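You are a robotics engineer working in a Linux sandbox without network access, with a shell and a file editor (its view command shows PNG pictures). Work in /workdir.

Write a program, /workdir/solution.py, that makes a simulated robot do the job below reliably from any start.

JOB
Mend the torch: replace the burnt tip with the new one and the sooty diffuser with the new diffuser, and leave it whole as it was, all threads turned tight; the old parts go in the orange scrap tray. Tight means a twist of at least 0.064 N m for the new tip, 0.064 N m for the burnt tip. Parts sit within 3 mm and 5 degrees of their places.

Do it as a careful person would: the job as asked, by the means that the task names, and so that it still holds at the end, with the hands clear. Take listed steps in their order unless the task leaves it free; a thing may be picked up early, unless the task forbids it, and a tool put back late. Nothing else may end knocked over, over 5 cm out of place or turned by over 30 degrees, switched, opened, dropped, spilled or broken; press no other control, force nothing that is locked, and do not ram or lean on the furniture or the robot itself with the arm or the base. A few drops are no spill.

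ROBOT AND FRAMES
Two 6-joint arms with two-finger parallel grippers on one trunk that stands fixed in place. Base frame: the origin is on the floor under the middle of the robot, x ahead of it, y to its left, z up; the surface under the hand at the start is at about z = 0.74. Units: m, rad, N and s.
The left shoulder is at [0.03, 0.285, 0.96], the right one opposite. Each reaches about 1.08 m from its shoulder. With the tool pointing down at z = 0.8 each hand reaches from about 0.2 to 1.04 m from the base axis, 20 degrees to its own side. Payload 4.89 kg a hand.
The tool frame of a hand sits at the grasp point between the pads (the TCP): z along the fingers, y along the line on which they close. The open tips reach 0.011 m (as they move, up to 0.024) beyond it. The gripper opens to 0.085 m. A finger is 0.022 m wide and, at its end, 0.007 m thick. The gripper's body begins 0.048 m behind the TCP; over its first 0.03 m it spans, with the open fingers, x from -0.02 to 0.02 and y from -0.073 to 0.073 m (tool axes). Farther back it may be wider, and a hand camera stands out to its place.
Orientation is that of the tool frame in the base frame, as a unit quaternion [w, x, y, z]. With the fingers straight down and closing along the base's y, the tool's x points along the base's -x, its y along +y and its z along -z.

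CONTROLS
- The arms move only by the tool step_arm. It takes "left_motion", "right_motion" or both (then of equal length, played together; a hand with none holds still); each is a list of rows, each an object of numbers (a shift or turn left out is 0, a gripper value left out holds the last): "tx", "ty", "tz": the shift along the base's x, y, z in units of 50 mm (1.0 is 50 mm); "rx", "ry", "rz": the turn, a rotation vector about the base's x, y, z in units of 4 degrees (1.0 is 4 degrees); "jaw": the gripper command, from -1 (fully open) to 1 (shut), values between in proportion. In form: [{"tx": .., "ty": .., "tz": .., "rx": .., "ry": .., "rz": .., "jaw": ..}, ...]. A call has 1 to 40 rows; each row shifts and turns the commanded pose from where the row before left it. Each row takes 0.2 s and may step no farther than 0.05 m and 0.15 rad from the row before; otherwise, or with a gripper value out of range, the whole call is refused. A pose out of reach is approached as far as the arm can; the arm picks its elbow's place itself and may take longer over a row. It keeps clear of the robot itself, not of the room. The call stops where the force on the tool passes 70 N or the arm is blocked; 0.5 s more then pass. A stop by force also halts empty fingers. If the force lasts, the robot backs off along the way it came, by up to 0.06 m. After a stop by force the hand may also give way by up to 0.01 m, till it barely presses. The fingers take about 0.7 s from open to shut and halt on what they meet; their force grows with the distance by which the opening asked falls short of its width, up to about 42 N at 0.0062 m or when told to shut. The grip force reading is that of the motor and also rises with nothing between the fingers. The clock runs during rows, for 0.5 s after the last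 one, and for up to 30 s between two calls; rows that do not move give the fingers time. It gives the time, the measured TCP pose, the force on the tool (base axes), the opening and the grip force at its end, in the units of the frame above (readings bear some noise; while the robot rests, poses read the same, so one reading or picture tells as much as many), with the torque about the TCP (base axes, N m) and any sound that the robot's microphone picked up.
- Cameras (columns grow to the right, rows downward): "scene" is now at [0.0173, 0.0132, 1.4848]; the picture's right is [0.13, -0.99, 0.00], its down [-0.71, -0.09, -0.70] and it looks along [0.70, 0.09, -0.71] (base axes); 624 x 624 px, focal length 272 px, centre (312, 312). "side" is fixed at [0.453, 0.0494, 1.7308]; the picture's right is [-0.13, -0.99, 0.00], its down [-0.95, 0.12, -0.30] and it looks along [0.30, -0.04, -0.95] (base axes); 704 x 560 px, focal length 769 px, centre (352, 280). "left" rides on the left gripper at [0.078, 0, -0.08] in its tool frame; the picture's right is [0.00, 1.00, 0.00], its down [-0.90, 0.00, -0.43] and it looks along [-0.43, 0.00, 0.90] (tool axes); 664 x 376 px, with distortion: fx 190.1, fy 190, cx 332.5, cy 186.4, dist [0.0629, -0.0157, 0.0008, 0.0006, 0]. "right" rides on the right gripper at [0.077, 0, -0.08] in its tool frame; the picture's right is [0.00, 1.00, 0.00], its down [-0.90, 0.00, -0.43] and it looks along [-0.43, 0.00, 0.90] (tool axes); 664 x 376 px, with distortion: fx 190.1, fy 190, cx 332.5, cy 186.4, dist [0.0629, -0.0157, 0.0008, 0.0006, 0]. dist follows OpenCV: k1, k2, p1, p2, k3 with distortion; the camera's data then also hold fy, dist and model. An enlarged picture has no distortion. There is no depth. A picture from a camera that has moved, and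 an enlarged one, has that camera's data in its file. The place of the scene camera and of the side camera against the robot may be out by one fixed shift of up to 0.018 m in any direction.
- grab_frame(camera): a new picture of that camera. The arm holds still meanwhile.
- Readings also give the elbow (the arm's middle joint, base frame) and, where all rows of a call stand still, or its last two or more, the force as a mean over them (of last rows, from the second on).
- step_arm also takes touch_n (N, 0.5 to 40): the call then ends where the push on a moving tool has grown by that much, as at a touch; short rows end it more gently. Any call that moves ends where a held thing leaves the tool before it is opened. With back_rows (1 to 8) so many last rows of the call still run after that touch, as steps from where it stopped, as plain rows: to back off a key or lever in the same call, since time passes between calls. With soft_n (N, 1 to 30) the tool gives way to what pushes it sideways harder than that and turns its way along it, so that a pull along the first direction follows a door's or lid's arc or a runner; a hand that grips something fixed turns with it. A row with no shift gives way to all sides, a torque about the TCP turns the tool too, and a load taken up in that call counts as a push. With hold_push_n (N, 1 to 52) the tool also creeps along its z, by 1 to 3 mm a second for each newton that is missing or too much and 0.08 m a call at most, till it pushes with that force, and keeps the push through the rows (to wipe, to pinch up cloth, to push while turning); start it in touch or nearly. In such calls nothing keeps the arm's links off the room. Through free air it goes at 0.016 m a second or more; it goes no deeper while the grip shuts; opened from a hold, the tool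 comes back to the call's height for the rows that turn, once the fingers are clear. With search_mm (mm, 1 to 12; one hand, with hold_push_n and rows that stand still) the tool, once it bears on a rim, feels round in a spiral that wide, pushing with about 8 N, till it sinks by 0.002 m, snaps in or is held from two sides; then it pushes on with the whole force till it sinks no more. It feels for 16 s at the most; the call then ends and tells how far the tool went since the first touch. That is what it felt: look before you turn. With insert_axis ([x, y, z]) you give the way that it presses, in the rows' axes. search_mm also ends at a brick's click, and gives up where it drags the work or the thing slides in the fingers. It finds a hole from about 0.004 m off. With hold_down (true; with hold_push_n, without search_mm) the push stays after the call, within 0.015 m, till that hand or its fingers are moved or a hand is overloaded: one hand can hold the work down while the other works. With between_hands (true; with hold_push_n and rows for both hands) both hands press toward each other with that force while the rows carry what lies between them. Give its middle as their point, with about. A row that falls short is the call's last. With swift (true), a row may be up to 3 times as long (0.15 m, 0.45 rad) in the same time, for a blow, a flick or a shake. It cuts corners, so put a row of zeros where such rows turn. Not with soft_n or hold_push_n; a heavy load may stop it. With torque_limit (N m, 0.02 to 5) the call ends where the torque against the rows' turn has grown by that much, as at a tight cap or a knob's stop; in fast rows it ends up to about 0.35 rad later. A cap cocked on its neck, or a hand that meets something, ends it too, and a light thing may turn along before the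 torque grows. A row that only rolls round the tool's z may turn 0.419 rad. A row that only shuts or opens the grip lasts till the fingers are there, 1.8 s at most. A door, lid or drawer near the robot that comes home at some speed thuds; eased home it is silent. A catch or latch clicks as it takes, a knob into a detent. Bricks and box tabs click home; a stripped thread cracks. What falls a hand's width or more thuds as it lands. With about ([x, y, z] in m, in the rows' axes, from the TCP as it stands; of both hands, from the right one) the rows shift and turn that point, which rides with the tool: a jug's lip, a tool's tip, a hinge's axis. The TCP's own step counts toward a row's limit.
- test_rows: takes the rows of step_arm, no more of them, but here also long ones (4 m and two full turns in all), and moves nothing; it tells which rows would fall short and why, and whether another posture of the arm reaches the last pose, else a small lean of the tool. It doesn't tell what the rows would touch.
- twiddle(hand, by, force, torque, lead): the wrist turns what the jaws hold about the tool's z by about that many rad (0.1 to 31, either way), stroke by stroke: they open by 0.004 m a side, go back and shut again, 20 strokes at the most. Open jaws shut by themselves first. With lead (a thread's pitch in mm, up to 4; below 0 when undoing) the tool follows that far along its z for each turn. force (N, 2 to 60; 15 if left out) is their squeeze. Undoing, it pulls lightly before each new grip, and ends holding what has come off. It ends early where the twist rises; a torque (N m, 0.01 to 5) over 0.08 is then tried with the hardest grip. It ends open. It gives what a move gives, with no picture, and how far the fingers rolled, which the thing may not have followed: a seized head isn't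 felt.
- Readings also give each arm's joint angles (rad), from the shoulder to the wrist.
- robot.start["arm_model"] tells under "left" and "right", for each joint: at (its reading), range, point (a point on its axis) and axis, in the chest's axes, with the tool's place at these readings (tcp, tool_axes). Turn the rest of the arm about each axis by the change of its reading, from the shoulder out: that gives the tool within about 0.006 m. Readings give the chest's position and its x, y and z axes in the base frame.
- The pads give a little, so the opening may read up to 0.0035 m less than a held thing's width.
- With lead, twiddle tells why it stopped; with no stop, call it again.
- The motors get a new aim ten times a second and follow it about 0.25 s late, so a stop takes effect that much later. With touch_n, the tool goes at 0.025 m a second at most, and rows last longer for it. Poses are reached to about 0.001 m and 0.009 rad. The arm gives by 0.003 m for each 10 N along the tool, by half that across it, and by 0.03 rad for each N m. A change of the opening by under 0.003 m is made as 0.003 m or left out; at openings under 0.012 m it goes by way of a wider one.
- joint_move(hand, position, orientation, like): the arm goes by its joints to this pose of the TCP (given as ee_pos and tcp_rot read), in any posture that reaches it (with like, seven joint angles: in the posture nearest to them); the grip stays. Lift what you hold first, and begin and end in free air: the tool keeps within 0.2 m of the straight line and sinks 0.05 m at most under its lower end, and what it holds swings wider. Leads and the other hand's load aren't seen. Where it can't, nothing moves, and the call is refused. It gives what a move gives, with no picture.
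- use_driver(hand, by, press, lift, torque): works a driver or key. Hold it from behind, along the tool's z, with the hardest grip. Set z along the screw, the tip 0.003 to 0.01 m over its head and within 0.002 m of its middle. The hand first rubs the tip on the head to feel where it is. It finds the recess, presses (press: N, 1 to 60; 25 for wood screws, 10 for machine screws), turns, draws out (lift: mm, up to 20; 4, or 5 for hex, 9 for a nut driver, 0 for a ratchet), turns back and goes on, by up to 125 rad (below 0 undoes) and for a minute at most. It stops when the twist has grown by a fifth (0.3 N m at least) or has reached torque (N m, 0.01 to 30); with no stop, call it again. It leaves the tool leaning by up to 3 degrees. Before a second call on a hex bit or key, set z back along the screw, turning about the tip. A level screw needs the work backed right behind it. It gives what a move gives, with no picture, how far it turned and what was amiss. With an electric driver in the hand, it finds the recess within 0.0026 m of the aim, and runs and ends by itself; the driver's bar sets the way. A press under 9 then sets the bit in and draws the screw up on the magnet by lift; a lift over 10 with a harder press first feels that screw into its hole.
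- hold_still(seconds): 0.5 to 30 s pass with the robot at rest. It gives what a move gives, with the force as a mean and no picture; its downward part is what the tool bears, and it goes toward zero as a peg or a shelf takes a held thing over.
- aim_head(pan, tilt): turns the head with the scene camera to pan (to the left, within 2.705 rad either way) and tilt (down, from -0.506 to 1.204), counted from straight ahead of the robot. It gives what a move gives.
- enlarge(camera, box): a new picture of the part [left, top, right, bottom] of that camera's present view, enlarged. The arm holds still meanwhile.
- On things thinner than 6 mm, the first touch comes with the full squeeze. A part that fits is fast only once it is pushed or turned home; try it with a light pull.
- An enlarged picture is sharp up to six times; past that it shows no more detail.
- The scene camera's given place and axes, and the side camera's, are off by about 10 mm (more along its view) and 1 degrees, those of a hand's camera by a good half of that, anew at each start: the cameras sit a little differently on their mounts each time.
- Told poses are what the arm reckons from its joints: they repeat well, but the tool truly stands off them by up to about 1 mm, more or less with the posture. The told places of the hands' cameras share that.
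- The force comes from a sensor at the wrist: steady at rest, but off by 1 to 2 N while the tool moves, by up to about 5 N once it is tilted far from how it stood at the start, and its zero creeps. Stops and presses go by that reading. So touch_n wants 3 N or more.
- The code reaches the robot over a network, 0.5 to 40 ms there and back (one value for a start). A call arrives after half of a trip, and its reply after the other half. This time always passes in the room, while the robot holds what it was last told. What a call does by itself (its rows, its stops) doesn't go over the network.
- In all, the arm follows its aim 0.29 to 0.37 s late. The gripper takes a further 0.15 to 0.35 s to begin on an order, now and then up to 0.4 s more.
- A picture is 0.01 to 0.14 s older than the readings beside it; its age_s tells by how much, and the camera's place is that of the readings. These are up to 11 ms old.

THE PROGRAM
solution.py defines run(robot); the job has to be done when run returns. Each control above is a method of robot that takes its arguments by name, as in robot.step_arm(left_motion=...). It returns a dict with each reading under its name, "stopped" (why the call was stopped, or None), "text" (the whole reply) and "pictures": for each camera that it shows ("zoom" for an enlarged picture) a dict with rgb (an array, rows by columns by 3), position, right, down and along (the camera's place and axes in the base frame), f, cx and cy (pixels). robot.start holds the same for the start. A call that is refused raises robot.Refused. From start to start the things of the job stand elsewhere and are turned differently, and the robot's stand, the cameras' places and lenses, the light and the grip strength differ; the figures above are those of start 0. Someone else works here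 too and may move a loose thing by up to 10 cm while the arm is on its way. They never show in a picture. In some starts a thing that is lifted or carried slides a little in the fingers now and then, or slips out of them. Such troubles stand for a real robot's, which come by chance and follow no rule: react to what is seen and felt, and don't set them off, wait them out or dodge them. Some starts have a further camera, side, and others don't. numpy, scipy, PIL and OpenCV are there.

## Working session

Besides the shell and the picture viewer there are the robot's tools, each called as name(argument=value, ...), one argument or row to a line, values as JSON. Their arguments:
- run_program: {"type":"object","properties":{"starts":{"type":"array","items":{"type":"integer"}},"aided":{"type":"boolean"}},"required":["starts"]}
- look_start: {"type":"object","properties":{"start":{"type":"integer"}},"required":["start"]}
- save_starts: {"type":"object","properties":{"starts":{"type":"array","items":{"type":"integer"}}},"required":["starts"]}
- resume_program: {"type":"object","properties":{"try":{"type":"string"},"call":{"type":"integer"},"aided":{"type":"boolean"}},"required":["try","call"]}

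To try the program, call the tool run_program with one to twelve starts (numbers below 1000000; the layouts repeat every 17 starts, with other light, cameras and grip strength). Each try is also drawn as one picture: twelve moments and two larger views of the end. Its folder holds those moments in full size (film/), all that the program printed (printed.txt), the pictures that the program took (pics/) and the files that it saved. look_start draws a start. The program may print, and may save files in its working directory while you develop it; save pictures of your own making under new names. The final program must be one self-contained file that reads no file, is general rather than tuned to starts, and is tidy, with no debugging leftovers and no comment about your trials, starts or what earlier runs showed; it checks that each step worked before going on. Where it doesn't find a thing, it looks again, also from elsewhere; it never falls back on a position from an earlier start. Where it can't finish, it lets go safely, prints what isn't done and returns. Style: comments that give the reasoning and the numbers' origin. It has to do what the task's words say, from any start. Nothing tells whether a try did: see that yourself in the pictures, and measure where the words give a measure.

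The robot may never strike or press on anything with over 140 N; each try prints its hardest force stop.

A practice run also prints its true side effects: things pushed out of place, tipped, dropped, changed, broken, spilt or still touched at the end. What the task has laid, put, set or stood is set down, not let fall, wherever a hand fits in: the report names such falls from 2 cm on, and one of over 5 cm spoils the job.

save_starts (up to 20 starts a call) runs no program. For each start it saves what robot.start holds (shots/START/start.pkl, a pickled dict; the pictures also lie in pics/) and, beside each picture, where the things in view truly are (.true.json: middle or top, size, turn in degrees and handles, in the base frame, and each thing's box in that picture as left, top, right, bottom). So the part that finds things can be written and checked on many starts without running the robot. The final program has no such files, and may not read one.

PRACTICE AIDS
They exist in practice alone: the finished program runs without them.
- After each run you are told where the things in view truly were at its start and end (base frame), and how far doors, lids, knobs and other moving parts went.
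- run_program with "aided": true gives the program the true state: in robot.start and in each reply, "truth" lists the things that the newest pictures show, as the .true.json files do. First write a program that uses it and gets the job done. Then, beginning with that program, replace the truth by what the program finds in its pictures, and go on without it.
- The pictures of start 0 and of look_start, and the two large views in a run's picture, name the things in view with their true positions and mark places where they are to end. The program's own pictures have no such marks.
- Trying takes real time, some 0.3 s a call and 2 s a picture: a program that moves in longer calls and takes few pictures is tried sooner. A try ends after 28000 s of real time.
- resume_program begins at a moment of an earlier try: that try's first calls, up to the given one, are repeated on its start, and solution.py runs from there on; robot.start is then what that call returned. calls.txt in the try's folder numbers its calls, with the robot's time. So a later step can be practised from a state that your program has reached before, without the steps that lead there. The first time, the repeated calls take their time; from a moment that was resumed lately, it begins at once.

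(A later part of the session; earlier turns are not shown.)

View /workdir/pics/side_0.png

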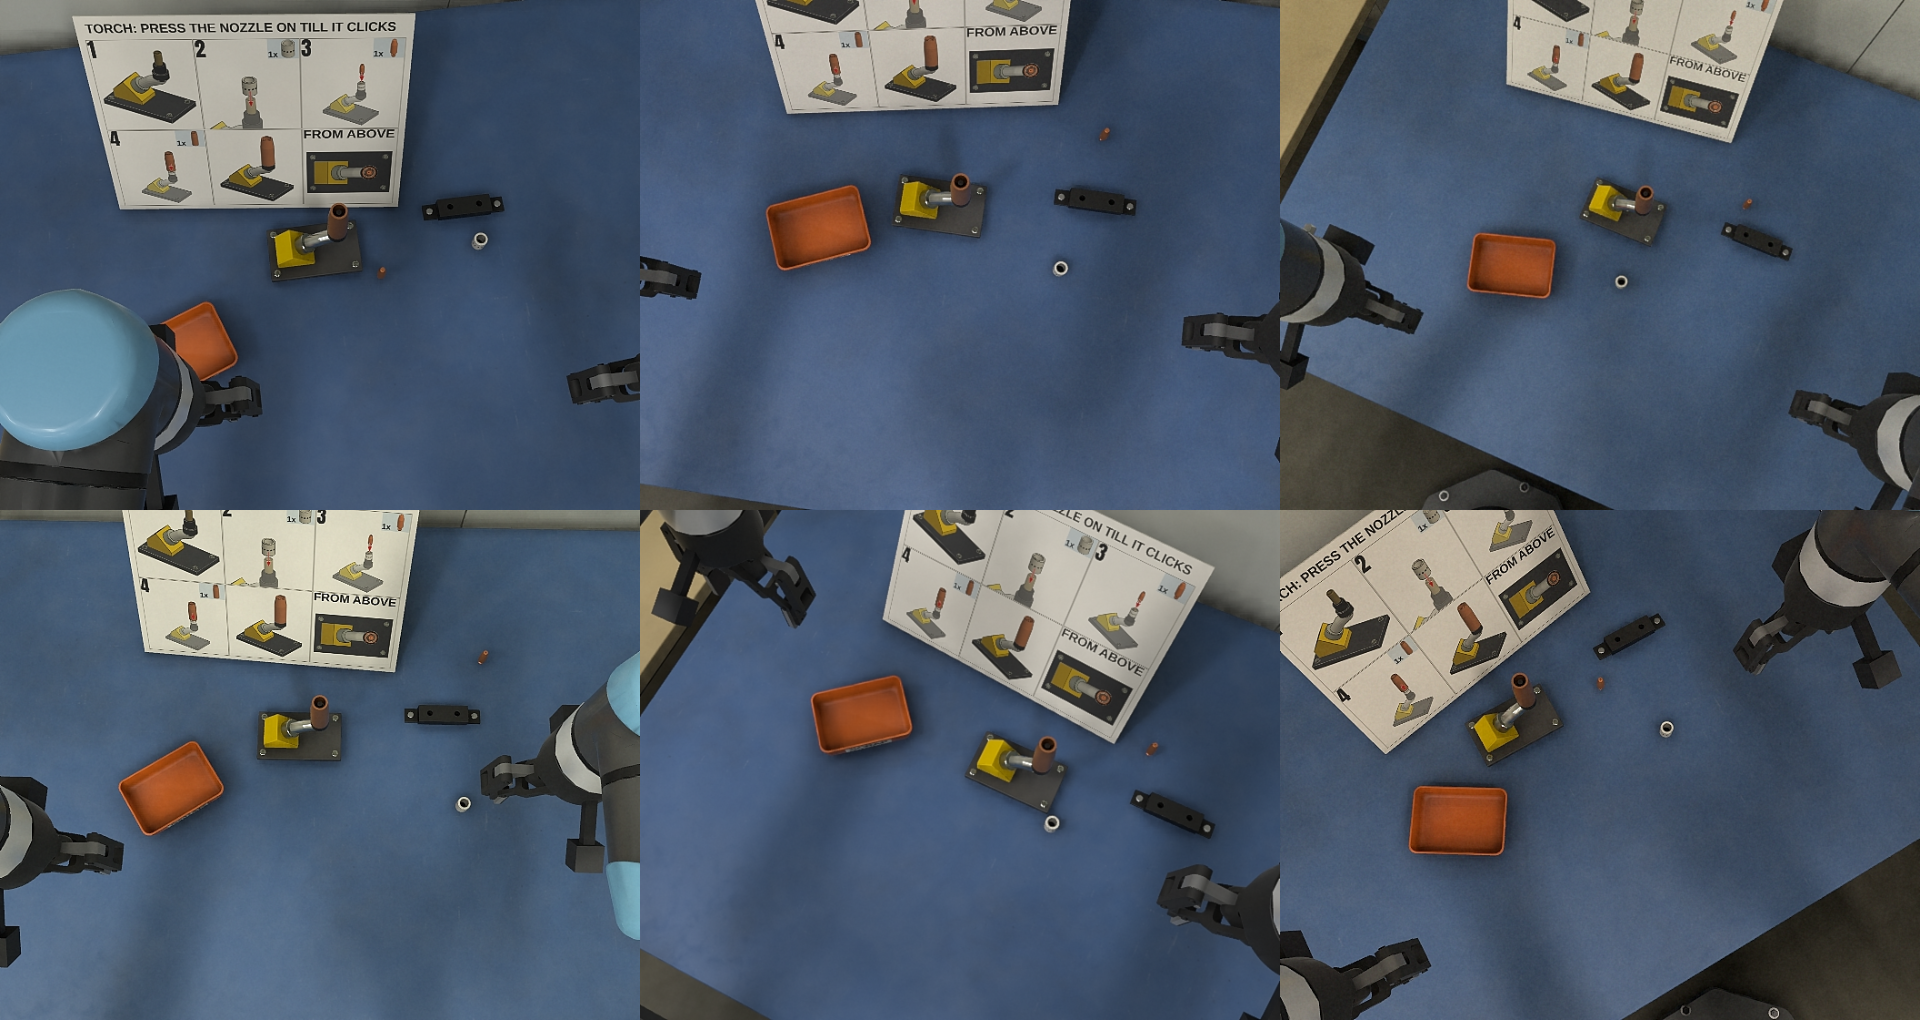

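View /workdir/pics/side_1.png

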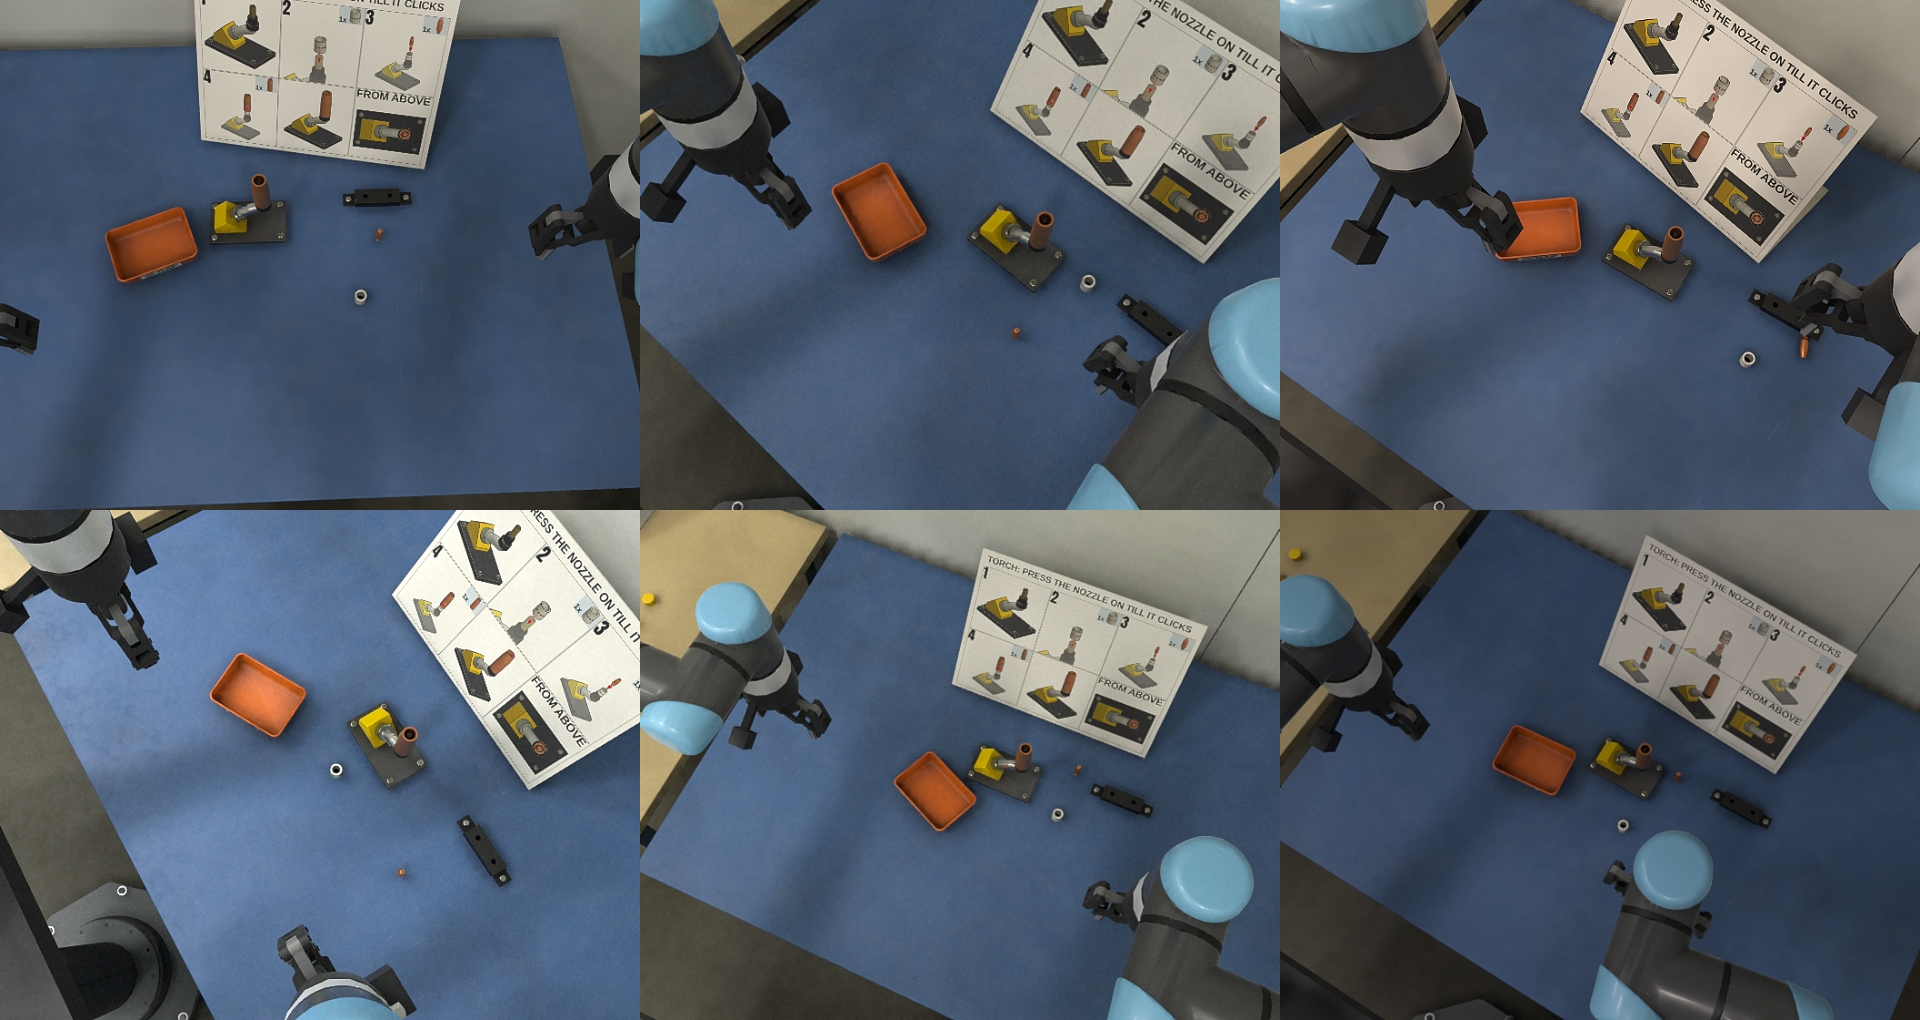

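View /workdir/pics/side_2.png

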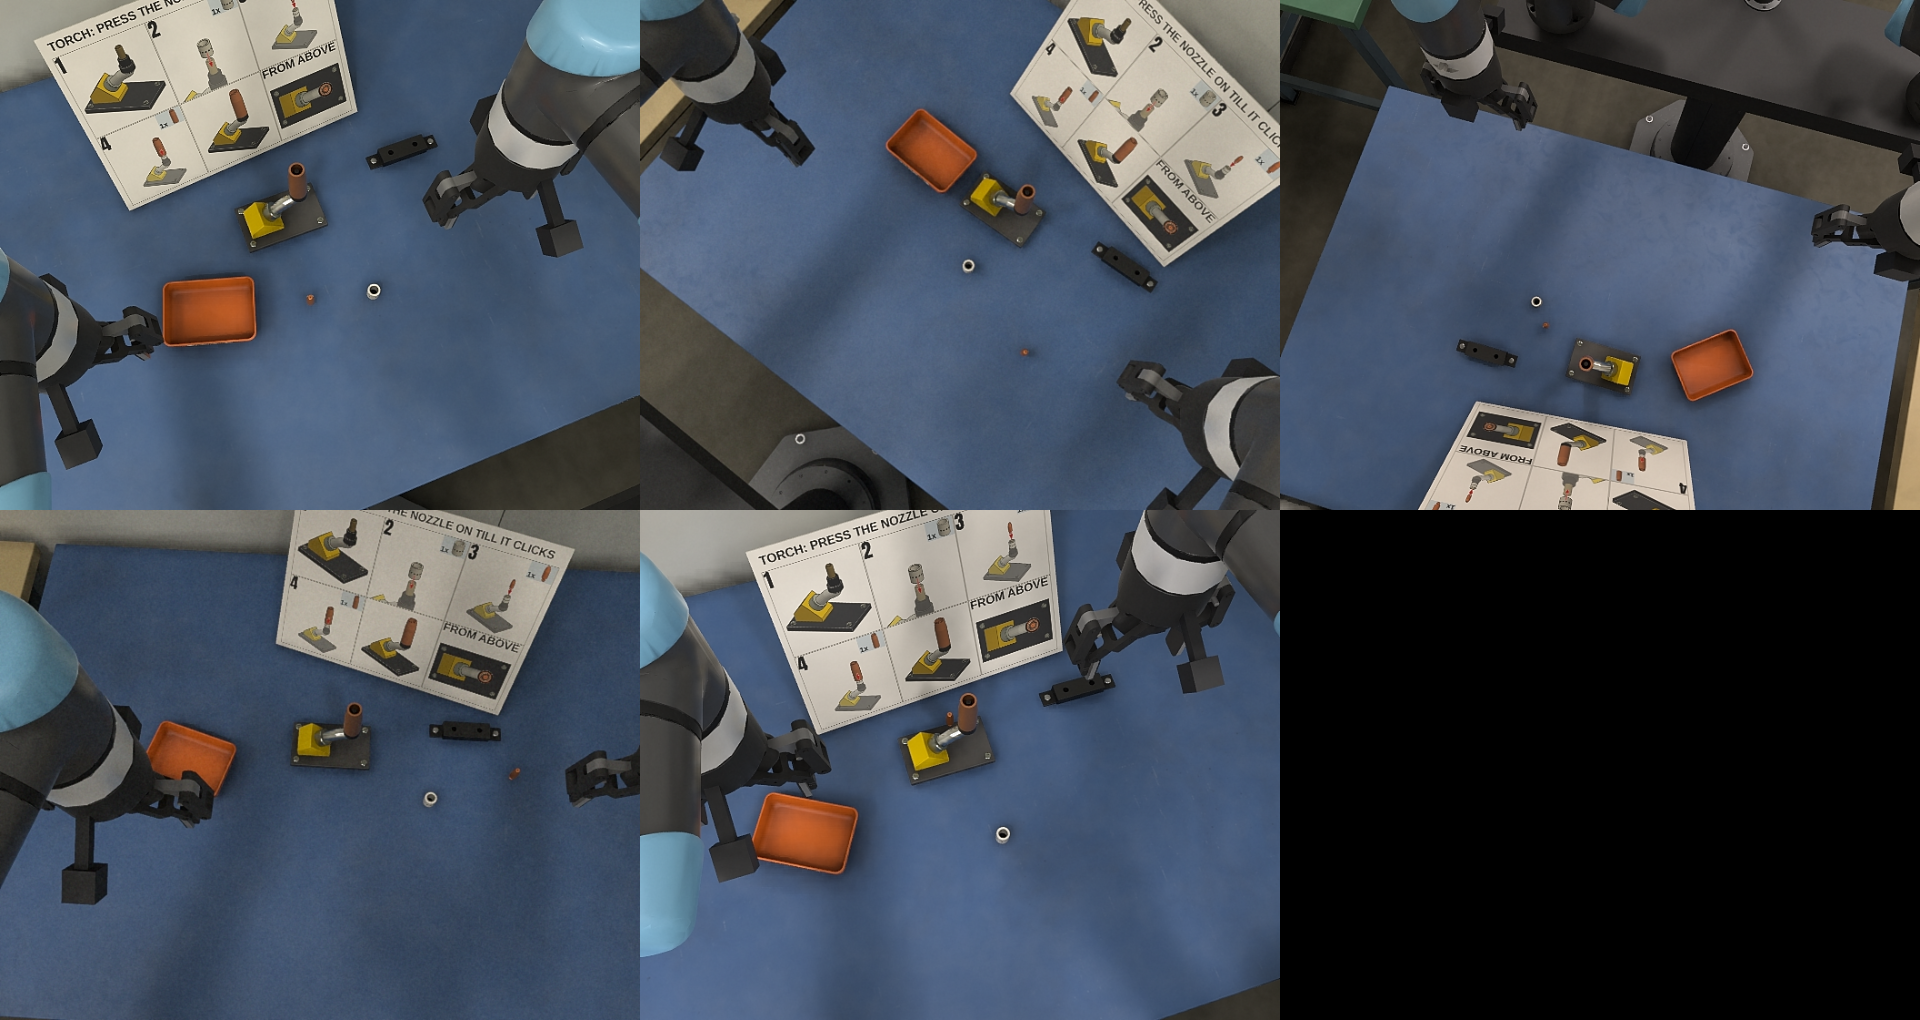

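save_starts(
  starts=[17,18,19,25,33,42,50,59,67,1008,1011,1019,5000,5001,77777],
)

```text
shots/17: start.pkl, pics/000_scene.true.json, pics/000_right.true.json, pics/000_left.true.json, pics/000_side.true.json
shots/18: start.pkl, pics/000_scene.true.json, pics/000_right.true.json, pics/000_left.true.json, pics/000_side.true.json
shots/19: start.pkl, pics/000_scene.true.json, pics/000_right.true.json, pics/000_left.true.json, pics/000_side.true.json
shots/25: start.pkl, pics/000_scene.true.json, pics/000_right.true.json, pics/000_left.true.json, pics/000_side.true.json
shots/33: start.pkl, pics/000_scene.true.json, pics/000_right.true.json, pics/000_left.true.json, pics/000_side.true.json
shots/42: start.pkl, pics/000_scene.true.json, pics/000_right.true.json, pics/000_left.true.json, pics/000_side.true.json
shots/50: start.pkl, pics/000_scene.true.json, pics/000_right.true.json, pics/000_left.true.json, pics/000_side.true.json
shots/59: start.pkl, pics/000_scene.true.json, pics/000_right.true.json, pics/000_left.true.json, pics/000_side.true.json
shots/67: start.pkl, pics/000_scene.true.json, pics/000_right.true.json, pics/000_left.true.json, pics/000_side.true.json
shots/1008: start.pkl, pics/000_scene.true.json, pics/000_right.true.json, pics/000_left.true.json, pics/000_side.true.json
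shots/1011: start.pkl, pics/000_scene.true.json, pics/000_right.true.json, pics/000_left.true.json, pics/000_side.true.json
shots/1019: start.pkl, pics/000_scene.true.json, pics/000_right.true.json, pics/000_left.true.json, pics/000_side.true.json
shots/5000: start.pkl, pics/000_scene.true.json, pics/000_right.true.json, pics/000_left.true.json, pics/000_side.true.json
shots/5001: start.pkl, pics/000_scene.true.json, pics/000_right.true.json, pics/000_left.true.json, pics/000_side.true.json
shots/77777: start.pkl, pics/000_scene.true.json, pics/000_right.true.json, pics/000_left.true.json, pics/000_side.true.json
```

```bash
cd /workdir; python3 -c "
import pickle, json, glob
import numpy as np, cv2
for s in [17, 18, 19, 25, 33, 42, 50, 59, 67, 1008, 1011, 1019, 5000, 5001, 77777]:
    d=pickle.load(open(f'shots/{s}/start.pkl','rb'))
    T={}
    for f in glob.glob(f'shots/{s}/pics/*.true.json'):
        for t in json.load(open(f))['things']:
            if 'centre' in t: T[t['name']]=t
    print(s, s%17, 'L',d['left_ee_pos'],'R',d['right_ee_pos'], d['head pan, tilt'], d['chest position'], {c:(p['f'],p['cx'],p['cy'],p['rgb'].shape[:2]) for c,p in d['pictures'].items()})
    for n in sorted(T): print('    ',n,T[n]['centre'],T[n]['size'],T[n]['yaw'],T[n]['tilt'],T[n]['foot_top_z'])
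"
```

```text
17 0 L [0.5028, 0.2473, 1.0894] R [0.5018, -0.2498, 1.177] [0.159, 0.726] [0.0001, 0.0001, 0.9599] {'scene': (236.4, 312.0, 312.0, (624, 624)), 'right': (190.1, 332.5, 186.4, (376, 664)), 'left': (190.1, 332.5, 186.4, (376, 664)), 'side': (524.1, 352.0, 280.0, (560, 704))}
     burnt tip [0.784, 0.0, 0.875] [0.012, 0.012, 0.037] -90.0 0 [0.856, 0.893]
     new diffuser [0.767, -0.212, 0.751] [0.02, 0.02, 0.022] -21.0 0 [0.74, 0.762]
     new tip [0.734, -0.06, 0.758] [0.012, 0.012, 0.037] 47.0 0 [0.74, 0.777]
     orange scrap tray [0.652, 0.236, 0.755] [0.14, 0.1, 0.03] -69.0 0 [0.74, 0.77]
     sooty diffuser [0.784, 0.0, 0.852] [0.02, 0.02, 0.022] -90.0 0 [0.841, 0.863]
     torch nozzle [0.784, 0.0, 0.861] [0.027, 0.027, 0.072] -90.0 0 [0.825, 0.897]
18 1 L [0.5319, 0.1752, 1.1491] R [0.4776, -0.2932, 1.1485] [-0.033, 0.86] [-0.0, 0.0001, 0.9601] {'scene': (298.0, 312.0, 312.0, (624, 624)), 'right': (190.1, 332.5, 186.4, (376, 664)), 'left': (190.1, 332.5, 186.4, (376, 664)), 'side': (627.8, 352.0, 280.0, (560, 704))}
     burnt tip [0.784, -0.1, 0.875] [0.012, 0.012, 0.037] -90.0 0 [0.856, 0.893]
     new diffuser [0.714, -0.258, 0.751] [0.02, 0.02, 0.022] 155.0 0 [0.74, 0.762]
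     new tip [0.926, -0.3, 0.758] [0.012, 0.012, 0.037] -30.0 0 [0.74, 0.777]
     orange scrap tray [0.722, 0.103, 0.755] [0.14, 0.1, 0.03] -67.0 0 [0.74, 0.77]
     torch nozzle [0.784, -0.1, 0.861] [0.027, 0.027, 0.072] -90.0 0 [0.825, 0.897]
19 2 L [0.607, 0.1997, 1.1296] R [0.5846, -0.2205, 1.1288] [-0.026, 0.81] [-0.0001, -0.0001, 0.96] {'scene': (316.2, 312.0, 312.0, (624, 624)), 'right': (190.1, 332.5, 186.4, (376, 664)), 'left': (190.1, 332.5, 186.4, (376, 664)), 'side': (769.3, 352.0, 280.0, (560, 704))}
     new diffuser [0.717, -0.062, 0.751] [0.02, 0.02, 0.022] -27.0 0 [0.74, 0.762]
     new tip [0.925, -0.211, 0.758] [0.012, 0.012, 0.037] -43.0 0 [0.74, 0.777]
     orange scrap tray [0.67, 0.119, 0.755] [0.14, 0.1, 0.03] -73.0 0 [0.74, 0.77]
     torch nozzle [0.834, -0.05, 0.861] [0.027, 0.027, 0.072] -90.0 0 [0.825, 0.897]
25 8 L [0.5298, 0.1835, 1.0813] R [0.5352, -0.286, 1.1445] [-0.197, 0.873] [0.0001, -0.0, 0.96] {'scene': (304.6, 312.0, 312.0, (624, 624)), 'right': (190.1, 332.5, 186.4, (376, 664)), 'left': (190.1, 332.5, 186.4, (376, 664)), 'side': (728.0, 352.0, 280.0, (560, 704))}
     burnt tip [0.684, -0.05, 0.875] [0.012, 0.012, 0.037] -90.0 0 [0.856, 0.893]
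     new diffuser [0.623, -0.23, 0.751] [0.02, 0.02, 0.022] -22.0 0 [0.74, 0.762]
     new tip [0.691, -0.297, 0.746] [0.012, 0.012, 0.037] -71.0 90 [0.739, 0.753]
     orange scrap tray [0.628, 0.165, 0.755] [0.14, 0.1, 0.03] -52.0 0 [0.74, 0.77]
     torch nozzle [0.684, -0.05, 0.861] [0.027, 0.027, 0.072] -90.0 0 [0.825, 0.897]
33 16 L [0.5448, 0.2889, 1.1596] R [0.5597, -0.2114, 1.1616] [0.063, 0.836] [0.0001, 0.0001, 0.96] {'scene': (302.3, 312.0, 312.0, (624, 624)), 'right': (190.1, 332.5, 186.4, (376, 664)), 'left': (190.1, 332.5, 186.4, (376, 664)), 'side': (734.7, 352.0, 280.0, (560, 704))}
     burnt tip [0.684, -0.05, 0.875] [0.012, 0.012, 0.037] -90.0 0 [0.856, 0.893]
     new diffuser [0.528, -0.057, 0.751] [0.02, 0.02, 0.022] 95.0 0 [0.74, 0.762]
     new tip [0.722, -0.035, 0.768] [0.012, 0.012, 0.037] -128.0 0 [0.75, 0.787]
     orange scrap tray [0.611, 0.218, 0.755] [0.14, 0.1, 0.03] -118.0 0 [0.74, 0.77]
     torch nozzle [0.684, -0.05, 0.861] [0.027, 0.027, 0.072] -90.0 0 [0.825, 0.897]
42 8 L [0.537, 0.1588, 1.1177] R [0.5767, -0.3401, 1.1333] [-0.086, 0.867] [-0.0001, -0.0001, 0.9601] {'scene': (321.0, 312.0, 312.0, (624, 624)), 'right': (190.1, 332.5, 186.4, (376, 664)), 'left': (190.1, 332.5, 186.4, (376, 664)), 'side': (647.1, 352.0, 280.0, (560, 704))}
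     burnt tip [0.684, -0.05, 0.875] [0.012, 0.012, 0.037] -90.0 0 [0.856, 0.893]
     new diffuser [0.623, -0.23, 0.751] [0.02, 0.02, 0.022] -22.0 0 [0.74, 0.762]
     new tip [0.691, -0.297, 0.746] [0.012, 0.012, 0.037] -71.0 90 [0.739, 0.753]
     orange scrap tray [0.628, 0.165, 0.755] [0.14, 0.1, 0.03] -52.0 0 [0.74, 0.77]
     torch nozzle [0.684, -0.05, 0.861] [0.027, 0.027, 0.072] -90.0 0 [0.825, 0.897]
50 16 L [0.6412, 0.2409, 1.101] R [0.5334, -0.1722, 1.1548] [0.187, 0.873] [-0.0001, -0.0001, 0.9601] {'scene': (285.9, 312.0, 312.0, (624, 624)), 'right': (190.1, 332.5, 186.4, (376, 664)), 'left': (190.1, 332.5, 186.4, (376, 664)), 'side': (692.8, 352.0, 280.0, (560, 704))}
     burnt tip [0.684, -0.05, 0.875] [0.012, 0.012, 0.037] -90.0 0 [0.856, 0.893]
     new diffuser [0.528, -0.057, 0.751] [0.02, 0.02, 0.022] 95.0 0 [0.74, 0.762]
     new tip [0.722, -0.035, 0.768] [0.012, 0.012, 0.037] -128.0 0 [0.75, 0.787]
     orange scrap tray [0.611, 0.218, 0.755] [0.14, 0.1, 0.03] -118.0 0 [0.74, 0.77]
     torch nozzle [0.684, -0.05, 0.861] [0.027, 0.027, 0.072] -90.0 0 [0.825, 0.897]
59 8 L [0.5228, 0.2023, 1.1303] R [0.644, -0.3685, 1.0719] [0.066, 0.878] [0.0001, 0.0002, 0.96] {'scene': (272.3, 312.0, 312.0, (624, 624)), 'right': (190.1, 332.5, 186.4, (376, 664)), 'left': (190.1, 332.5, 186.4, (376, 664)), 'side': (695.4, 352.0, 280.0, (560, 704))}
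     burnt tip [0.684, -0.05, 0.875] [0.012, 0.012, 0.037] -90.0 0 [0.856, 0.893]
     new diffuser [0.623, -0.23, 0.751] [0.02, 0.02, 0.022] -22.0 0 [0.74, 0.762]
     new tip [0.691, -0.297, 0.746] [0.012, 0.012, 0.037] -71.0 90 [0.739, 0.753]
     orange scrap tray [0.628, 0.165, 0.755] [0.14, 0.1, 0.03] -52.0 0 [0.74, 0.77]
     torch nozzle [0.684, -0.05, 0.861] [0.027, 0.027, 0.072] -90.0 0 [0.825, 0.897]
67 16 L [0.5069, 0.2396, 1.1734] R [0.5802, -0.2324, 1.1526] [0.115, 1.037] [0.0001, -0.0001, 0.96] {'scene': (244.2, 312.0, 312.0, (624, 624)), 'right': (190.1, 332.5, 186.4, (376, 664)), 'left': (190.1, 332.5, 186.4, (376, 664)), 'side': (685.9, 352.0, 280.0, (560, 704))}
     burnt tip [0.684, -0.05, 0.875] [0.012, 0.012, 0.037] -90.0 0 [0.856, 0.893]
     new diffuser [0.528, -0.057, 0.751] [0.02, 0.02, 0.022] 95.0 0 [0.74, 0.762]
     new tip [0.722, -0.035, 0.768] [0.012, 0.012, 0.037] -128.0 0 [0.75, 0.787]
     orange scrap tray [0.611, 0.218, 0.755] [0.14, 0.1, 0.03] -118.0 0 [0.74, 0.77]
     torch nozzle [0.684, -0.05, 0.861] [0.027, 0.027, 0.072] -90.0 0 [0.825, 0.897]
1008 5 L [0.5157, 0.2202, 1.1257] R [0.597, -0.2375, 1.0817] [0.29, 0.6] [0.0, -0.0001, 0.96] {'scene': (235.0, 312.0, 312.0, (624, 624)), 'right': (190.1, 332.5, 186.4, (376, 664)), 'left': (190.1, 332.5, 186.4, (376, 664)), 'side': (691.3, 352.0, 280.0, (560, 704))}
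     burnt tip [0.834, 0.0, 0.875] [0.012, 0.012, 0.037] -90.0 0 [0.856, 0.893]
     new diffuser [0.708, -0.169, 0.751] [0.02, 0.02, 0.022] -29.0 0 [0.74, 0.762]
     new tip [0.822, -0.117, 0.758] [0.012, 0.012, 0.037] 30.0 0 [0.74, 0.777]
     orange scrap tray [0.737, 0.174, 0.755] [0.14, 0.1, 0.03] -121.0 0 [0.74, 0.77]
     torch nozzle [0.834, 0.0, 0.861] [0.027, 0.027, 0.072] -90.0 0 [0.825, 0.897]
1011 8 L [0.5478, 0.1192, 1.1076] R [0.5822, -0.3049, 1.0944] [-0.026, 0.81] [-0.0001, 0.0002, 0.96] {'scene': (240.5, 312.0, 312.0, (624, 624)), 'right': (190.1, 332.5, 186.4, (376, 664)), 'left': (190.1, 332.5, 186.4, (376, 664)), 'side': (676.6, 352.0, 280.0, (560, 704))}
     burnt tip [0.684, -0.05, 0.875] [0.012, 0.012, 0.037] -90.0 0 [0.856, 0.893]
     new diffuser [0.623, -0.23, 0.751] [0.02, 0.02, 0.022] -22.0 0 [0.74, 0.762]
     new tip [0.691, -0.297, 0.746] [0.012, 0.012, 0.037] -71.0 90 [0.739, 0.753]
     orange scrap tray [0.628, 0.165, 0.755] [0.14, 0.1, 0.03] -52.0 0 [0.74, 0.77]
     torch nozzle [0.684, -0.05, 0.861] [0.027, 0.027, 0.072] -90.0 0 [0.825, 0.897]
1019 16 L [0.5008, 0.251, 1.1207] R [0.5384, -0.2801, 1.1685] [0.014, 0.848] [-0.0001, 0.0, 0.9601] {'scene': (241.2, 312.0, 312.0, (624, 624)), 'right': (190.1, 332.5, 186.4, (376, 664)), 'left': (190.1, 332.5, 186.4, (376, 664)), 'side': (593.8, 352.0, 280.0, (560, 704))}
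     burnt tip [0.684, -0.05, 0.875] [0.012, 0.012, 0.037] -90.0 0 [0.856, 0.893]
     new diffuser [0.528, -0.057, 0.751] [0.02, 0.02, 0.022] 95.0 0 [0.74, 0.762]
     new tip [0.722, -0.035, 0.768] [0.012, 0.012, 0.037] -128.0 0 [0.75, 0.787]
     orange scrap tray [0.611, 0.218, 0.755] [0.14, 0.1, 0.03] -118.0 0 [0.74, 0.77]
     torch nozzle [0.684, -0.05, 0.861] [0.027, 0.027, 0.072] -90.0 0 [0.825, 0.897]
5000 2 L [0.5062, 0.2403, 1.1258] R [0.6271, -0.3243, 1.1181] [0.096, 0.579] [0.0002, 0.0, 0.9601] {'scene': (248.3, 312.0, 312.0, (624, 624)), 'right': (190.1, 332.5, 186.4, (376, 664)), 'left': (190.1, 332.5, 186.4, (376, 664)), 'side': (599.3, 352.0, 280.0, (560, 704))}
     burnt tip [0.834, -0.05, 0.875] [0.012, 0.012, 0.037] -90.0 0 [0.856, 0.893]
     new diffuser [0.717, -0.062, 0.751] [0.02, 0.02, 0.022] -27.0 0 [0.74, 0.762]
     new tip [0.925, -0.21, 0.758] [0.012, 0.012, 0.037] -43.0 0 [0.74, 0.777]
     orange scrap tray [0.67, 0.119, 0.755] [0.14, 0.1, 0.03] -73.0 0 [0.74, 0.77]
     torch nozzle [0.834, -0.05, 0.861] [0.027, 0.027, 0.072] -90.0 0 [0.825, 0.897]
5001 3 L [0.5342, 0.1707, 1.0923] R [0.6073, -0.3938, 1.1161] [-0.044, 0.583] [0.0, 0.0, 0.9598] {'scene': (275.4, 312.0, 312.0, (624, 624)), 'right': (190.1, 332.5, 186.4, (376, 664)), 'left': (190.1, 332.5, 186.4, (376, 664)), 'side': (572.6, 352.0, 280.0, (560, 704))}
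     new diffuser [0.675, -0.276, 0.751] [0.02, 0.02, 0.022] 24.0 0 [0.74, 0.762]
     new tip [0.923, -0.318, 0.758] [0.012, 0.012, 0.037] 158.0 0 [0.74, 0.777]
     orange scrap tray [0.689, 0.178, 0.755] [0.14, 0.1, 0.03] -57.0 0 [0.74, 0.77]
     torch nozzle [0.784, -0.05, 0.861] [0.027, 0.027, 0.072] -90.0 0 [0.825, 0.897]
77777 2 L [0.5533, 0.248, 1.0844] R [0.5436, -0.3044, 1.1244] [0.023, 0.759] [-0.0001, 0.0, 0.9599] {'scene': (242.9, 312.0, 312.0, (624, 624)), 'right': (190.1, 332.5, 186.4, (376, 664)), 'left': (190.1, 332.5, 186.4, (376, 664)), 'side': (645.7, 352.0, 280.0, (560, 704))}
     burnt tip [0.834, -0.05, 0.875] [0.012, 0.012, 0.037] -90.0 0 [0.856, 0.893]
     new diffuser [0.717, -0.062, 0.751] [0.02, 0.02, 0.022] -27.0 0 [0.74, 0.762]
     new tip [0.925, -0.21, 0.758] [0.012, 0.012, 0.037] -43.0 0 [0.74, 0.777]
     orange scrap tray [0.67, 0.119, 0.755] [0.14, 0.1, 0.03] -73.0 0 [0.74, 0.77]
     torch nozzle [0.834, -0.05, 0.861] [0.027, 0.027, 0.072] -90.0 0 [0.825, 0.897]
```

```bash
mkdir -p /workdir/dev; cd /workdir/dev; cat > base.py <<'EOF'
import numpy as np, cv2, pickle, json
from scipy.spatial.transform import Rotation as Rot

DOWN = np.array([[-1.,0,0],[0,1,0],[0,0,-1]])
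def Rz(a): return Rot.from_rotvec([0,0,a]).as_matrix()
def Ry(a): return Rot.from_rotvec([0,a,0]).as_matrix()
def Rx(a): return Rot.from_rotvec([a,0,0]).as_matrix()
rad=np.radians
np.set_printoptions(precision=4,suppress=True,linewidth=200)
class H:
    def __init__(s, robot, side, st):
        s.robot=robot; s.side=side; s.st=st
    @property
    def r(s): return s.st['r']
    def take(s,r,tag=''):
        s.st['r']=r
        if tag:
            print(f"[{tag}] t={r['time']} p={s.p} rv={Rot.from_matrix(s.R@DOWN.T).as_rotvec(degrees=True).round(2)} F={r[s.side+'_force']} T={r[s.side+'_ft_torque']} w={s.w} gf={r[s.side+'_grip_force']} stop={r['stopped']}")
            extra=[l for l in r['text'].split('\n') if not l.startswith(('left_','right_','time','chest','head'))]
            if extra: print('      ',' | '.join(extra))
        return r
    @property
    def p(s): return np.array(s.r[s.side+'_ee_pos'])
    @property
    def R(s):
        q=s.r[s.side+'_tcp_rot']; return Rot.from_quat([q[1],q[2],q[3],q[0]]).as_matrix()
    @property
    def w(s): return s.r[s.side+'_grip_width']
    @property
    def F(s): return np.array(s.r[s.side+'_force'])
    @property
    def q(s): return np.array(s.r[s.side+'_joint angles'])
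    def rows(s,rows,tag='',**k):
        return s.take(s.robot.step_arm(**{s.side+'_motion':rows},**k),tag)
    def mk(s,d=(0,0,0),rv=(0,0,0),step=0.03,astep=0.12,n=None,w=None):
        d=np.array(d,float); rv=np.array(rv,float)
        n=n or max(1,int(np.ceil(np.linalg.norm(d)/step-1e-9)),int(np.ceil(np.linalg.norm(rv)/astep-1e-9)))
        row=dict(zip(('tx','ty','tz','rx','ry','rz'),map(float,np.r_[d/n/0.05,rv/n/rad(4)])))
        if w is not None: row['jaw']=float(np.clip(1-2*w/0.085,-1,1))
        return [dict(row) for _ in range(n)]
    def by(s,d=(0,0,0),rv=(0,0,0),tag='',step=0.03,astep=0.12,n=None,w=None,still=0,**k):
        rows=s.mk(d,rv,step,astep,n,w)+[{'tx':0.}]*still
        while rows:
            r=s.rows(rows[:40],tag,**k); rows=rows[40:]
            if r['stopped']: break
        return r
    def to(s,p=None,R=None,tag='',**k):
        d=np.zeros(3) if p is None else np.array(p)-s.p
        rv=np.zeros(3) if R is None else Rot.from_matrix(R@s.R.T).as_rotvec()
        return s.by(d,rv,tag,**k)
    def grip(s,w,tag=''):
        return s.rows([{'jaw':float(np.clip(1-2*w/0.085,-1,1))}],tag)
    def pic(s):
        r=s.robot.grab_frame(camera=s.side); return r['pictures'][s.side]
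    def zoom(s,box,cam=None):
        r=s.robot.enlarge(camera=cam or s.side,box=[int(round(b)) for b in box]); s.st['z']=r; return r['pictures']['zoom']
def proj(pic,P):
    d=np.array(P)-pic['position']; x=d@pic['right']/(d@pic['along']); y=d@pic['down']/(d@pic['along'])
    if 'dist' in pic:
        k1,k2,p1,p2,k3=pic['dist']; r2=x*x+y*y; g=1+k1*r2+k2*r2*r2
        x,y=x*g+2*p1*x*y+p2*(r2+2*x*x), y*g+p1*(r2+2*y*y)+2*p2*x*y
    return np.stack([pic['cx']+pic['f']*x,pic['cy']+pic.get('fy',pic['f'])*y],-1)
def hands(robot):
    st={'r':robot.start}
    return H(robot,'left',st),H(robot,'right',st)
def truth(r):
    T={}
    t=r.get('truth')
    if isinstance(t,dict): t=t.get('things',t)
    for x in t or []:
        if 'centre' in x: T[x['name']]=x
    return T
def meta(p): return {a:(b if a!='rgb' else b.shape) for a,b in p.items()}
EOF
cat > e1.py <<'EOF'
def run(robot):
    import os,time
    print(os.getcwd(), os.cpu_count())
    L,R=hands(robot)
    print(robot.start.get('truth'))
    z=R.zoom([70,0,470,240],'side'); print(meta(z)); print(R.st['z']['text']); print([k for k in R.st['z']])
    z=R.zoom([280,200,440,320],'side'); print(meta(z))
    z=R.zoom([450,195,570,290],'side'); print(meta(z))
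    z=R.zoom([310,260,430,340],'scene'); print(meta(z))
    r=R.to([0.767,-0.212,0.85],DOWN,'a'); print(r['text'], list(r['pictures']))
    r=R.to([0.767,-0.212,0.80],DOWN,'a')
    p=R.pic(); u=proj(p,[0.767,-0.212,0.751]); z=R.zoom([u[0]-40,u[1]-40,u[0]+40,u[1]+40]); print(meta(z))
    r=R.to([0.70,-0.10,0.95],DOWN,'a')
    r=R.to([0.68,-0.06,0.80],Ry(rad(-30))@DOWN,'a')
    p=R.pic(); u=proj(p,[0.734,-0.06,0.758]); z=R.zoom([u[0]-40,u[1]-40,u[0]+40,u[1]+40]); print(meta(z))
    r=R.to([0.68,-0.06,0.95],DOWN,'a')
    r=R.to([0.784,0,0.94],DOWN,'a')
    p=R.pic(); u=proj(p,[0.784,0,0.88]); z=R.zoom([u[0]-60,u[1]-60,u[0]+60,u[1]+60]); print(meta(z))
    for w in (0.06,0.04,0.03,0.02,0.012,0.006,0.0,0.05):
        R.grip(w,f'g{w}'); R.pic()
EOF
cat base.py e1.py > ../solution.py
```

```text
(no output)
```

run_program(
  starts=[0],
  aided=true,
)

```text
start 0: the program ran to its end; ended at 24 s after 32 calls; force stops 0; side effects: none; picture: runs/003_start0/film.png
truly, at the start (base frame, m): new diffuser middle [0.767, -0.212, 0.751], turned -21.0 degrees; new tip middle [0.734, -0.06, 0.758], turned 47.0 degrees; torch nozzle middle [0.784, 0.0, 0.861], turned -90.0 degrees; burnt tip middle [0.784, 0.0, 0.875], turned -90.0 degrees; orange scrap tray top [0.652, 0.236, 0.744], turned -69.0 degrees; orange scrap tray middle [0.652, 0.236, 0.755], turned -69.0 degrees
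truly, at the end (base frame, m): new diffuser middle [0.767, -0.212, 0.751], turned -21.0 degrees; new tip middle [0.734, -0.06, 0.758], turned 47.0 degrees; torch nozzle middle [0.784, 0.0, 0.861], turned -90.0 degrees; burnt tip middle [0.784, 0.0, 0.875], turned -90.0 degrees; orange scrap tray top [0.652, 0.236, 0.744], turned -69.0 degrees; leaflet middle [0.957, 0.096, 0.873], turned -97.0 degrees; orange scrap tray middle [0.652, 0.236, 0.755], turned -69.0 degrees
0.8312]), 'right': array([0.0014, 1.    , 0.002 ]), 'down': array([ 0.5666, -0.0024,  0.824 ]), 'along': array([ 0.824 ,  0.    , -0.5666]), 'f': 902.7, 'cx': 334.5, 'cy': 30.4, 'age_s': 0.048, 'rgb': (377, 664, 3)}
[a] t=10.7 p=[ 0.6808 -0.0588  0.9492] rv=[-0.23  0.11  0.  ] F=[0.1, -0.4, -0.3] T=[0.06, 0.02, 0.02] w=0.0852 gf=0.0 stop=None
       right joints allow a turn about the tool's z of: [2.618, -3.316]
[a] t=12.2 p=[ 0.7836 -0.0006  0.9406] rv=[0.23 0.23 0.  ] F=[0.4, -0.1, -0.3] T=[0.02, 0.06, 0.0] w=0.0852 gf=0.0 stop=None
       right joints allow a turn about the tool's z of: [2.618, -3.316]
{'position': array([ 0.7061, -0.0003,  1.0204]), 'right': array([-0.0001,  1.    ,  0.0032]), 'down': array([ 0.9047, -0.0013,  0.426 ]), 'along': array([ 0.426 ,  0.003 , -0.9047]), 'f': 600.3, 'cx': 333.6, 'cy': 149.2, 'age_s': 0.047, 'rgb': (377, 664, 3)}
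[g0.06] t=13.7 p=[ 0.7834 -0.0008  0.9394] rv=[ 0.23 -0.34  0.  ] F=[-0.2, 0.1, -0.4] T=[-0.02, -0.03, 0.0] w=0.06 gf=0.0 stop=None
       right joints allow a turn about the tool's z of: [2.618, -3.316]
[g0.04] t=15.8 p=[ 0.7837 -0.0009  0.9405] rv=[ 0.23 -0.34  0.  ] F=[0.1, 0.0, -0.2] T=[0.0, 0.02, 0.01] w=0.0399 gf=0.0 stop=None
       right joints allow a turn about the tool's z of: [2.618, -3.316]
[g0.03] t=17.1 p=[ 0.7837 -0.0009  0.9406] rv=[ 0.23 -0.34  0.  ] F=[0.1, 0.0, -0.3] T=[0.0, 0.03, 0.01] w=0.03 gf=0.0 stop=None
       right joints allow a turn about the tool's z of: [2.618, -3.316]
[g0.02] t=18.3 p=[ 0.7837 -0.0009  0.9406] rv=[ 0.23 -0.34  0.  ] F=[0.1, 0.2, -0.3] T=[-0.02, 0.03, 0.01] w=0.0201 gf=0.0 stop=None
       right joints allow a turn about the tool's z of: [2.618, -3.316]
[g0.012] t=19.6 p=[ 0.7837 -0.0009  0.9406] rv=[ 0.23 -0.34  0.  ] F=[0.3, 0.0, -0.3] T=[0.0, 0.06, 0.01] w=0.012 gf=0.0 stop=None
       right joints allow a turn about the tool's z of: [2.618, -3.316]
[g0.006] t=20.9 p=[ 0.7837 -0.0009  0.9406] rv=[ 0.23 -0.34  0.  ] F=[0.0, -0.2, -0.2] T=[0.03, 0.01, 0.01] w=0.0063 gf=0.0 stop=None
       right joints allow a turn about the tool's z of: [2.618, -3.316]
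[g0.0] t=22.1 p=[ 0.7837 -0.0009  0.9406] rv=[ 0.23 -0.34  0.  ] F=[0.3, 0.2, -0.1] T=[-0.02, 0.06, 0.0] w=0.0 gf=29.8 stop=None
       right joints allow a turn about the tool's z of: [2.618, -3.316]
[g0.05] t=23.8 p=[ 0.7837 -0.0009  0.9406] rv=[ 0.23 -0.34  0.  ] F=[0.3, -0.1, -0.1] T=[0.0, 0.05, 0.01] w=0.0501 gf=0.1 stop=None
       right joints allow a turn about the tool's z of: [2.618, -3.316]
```

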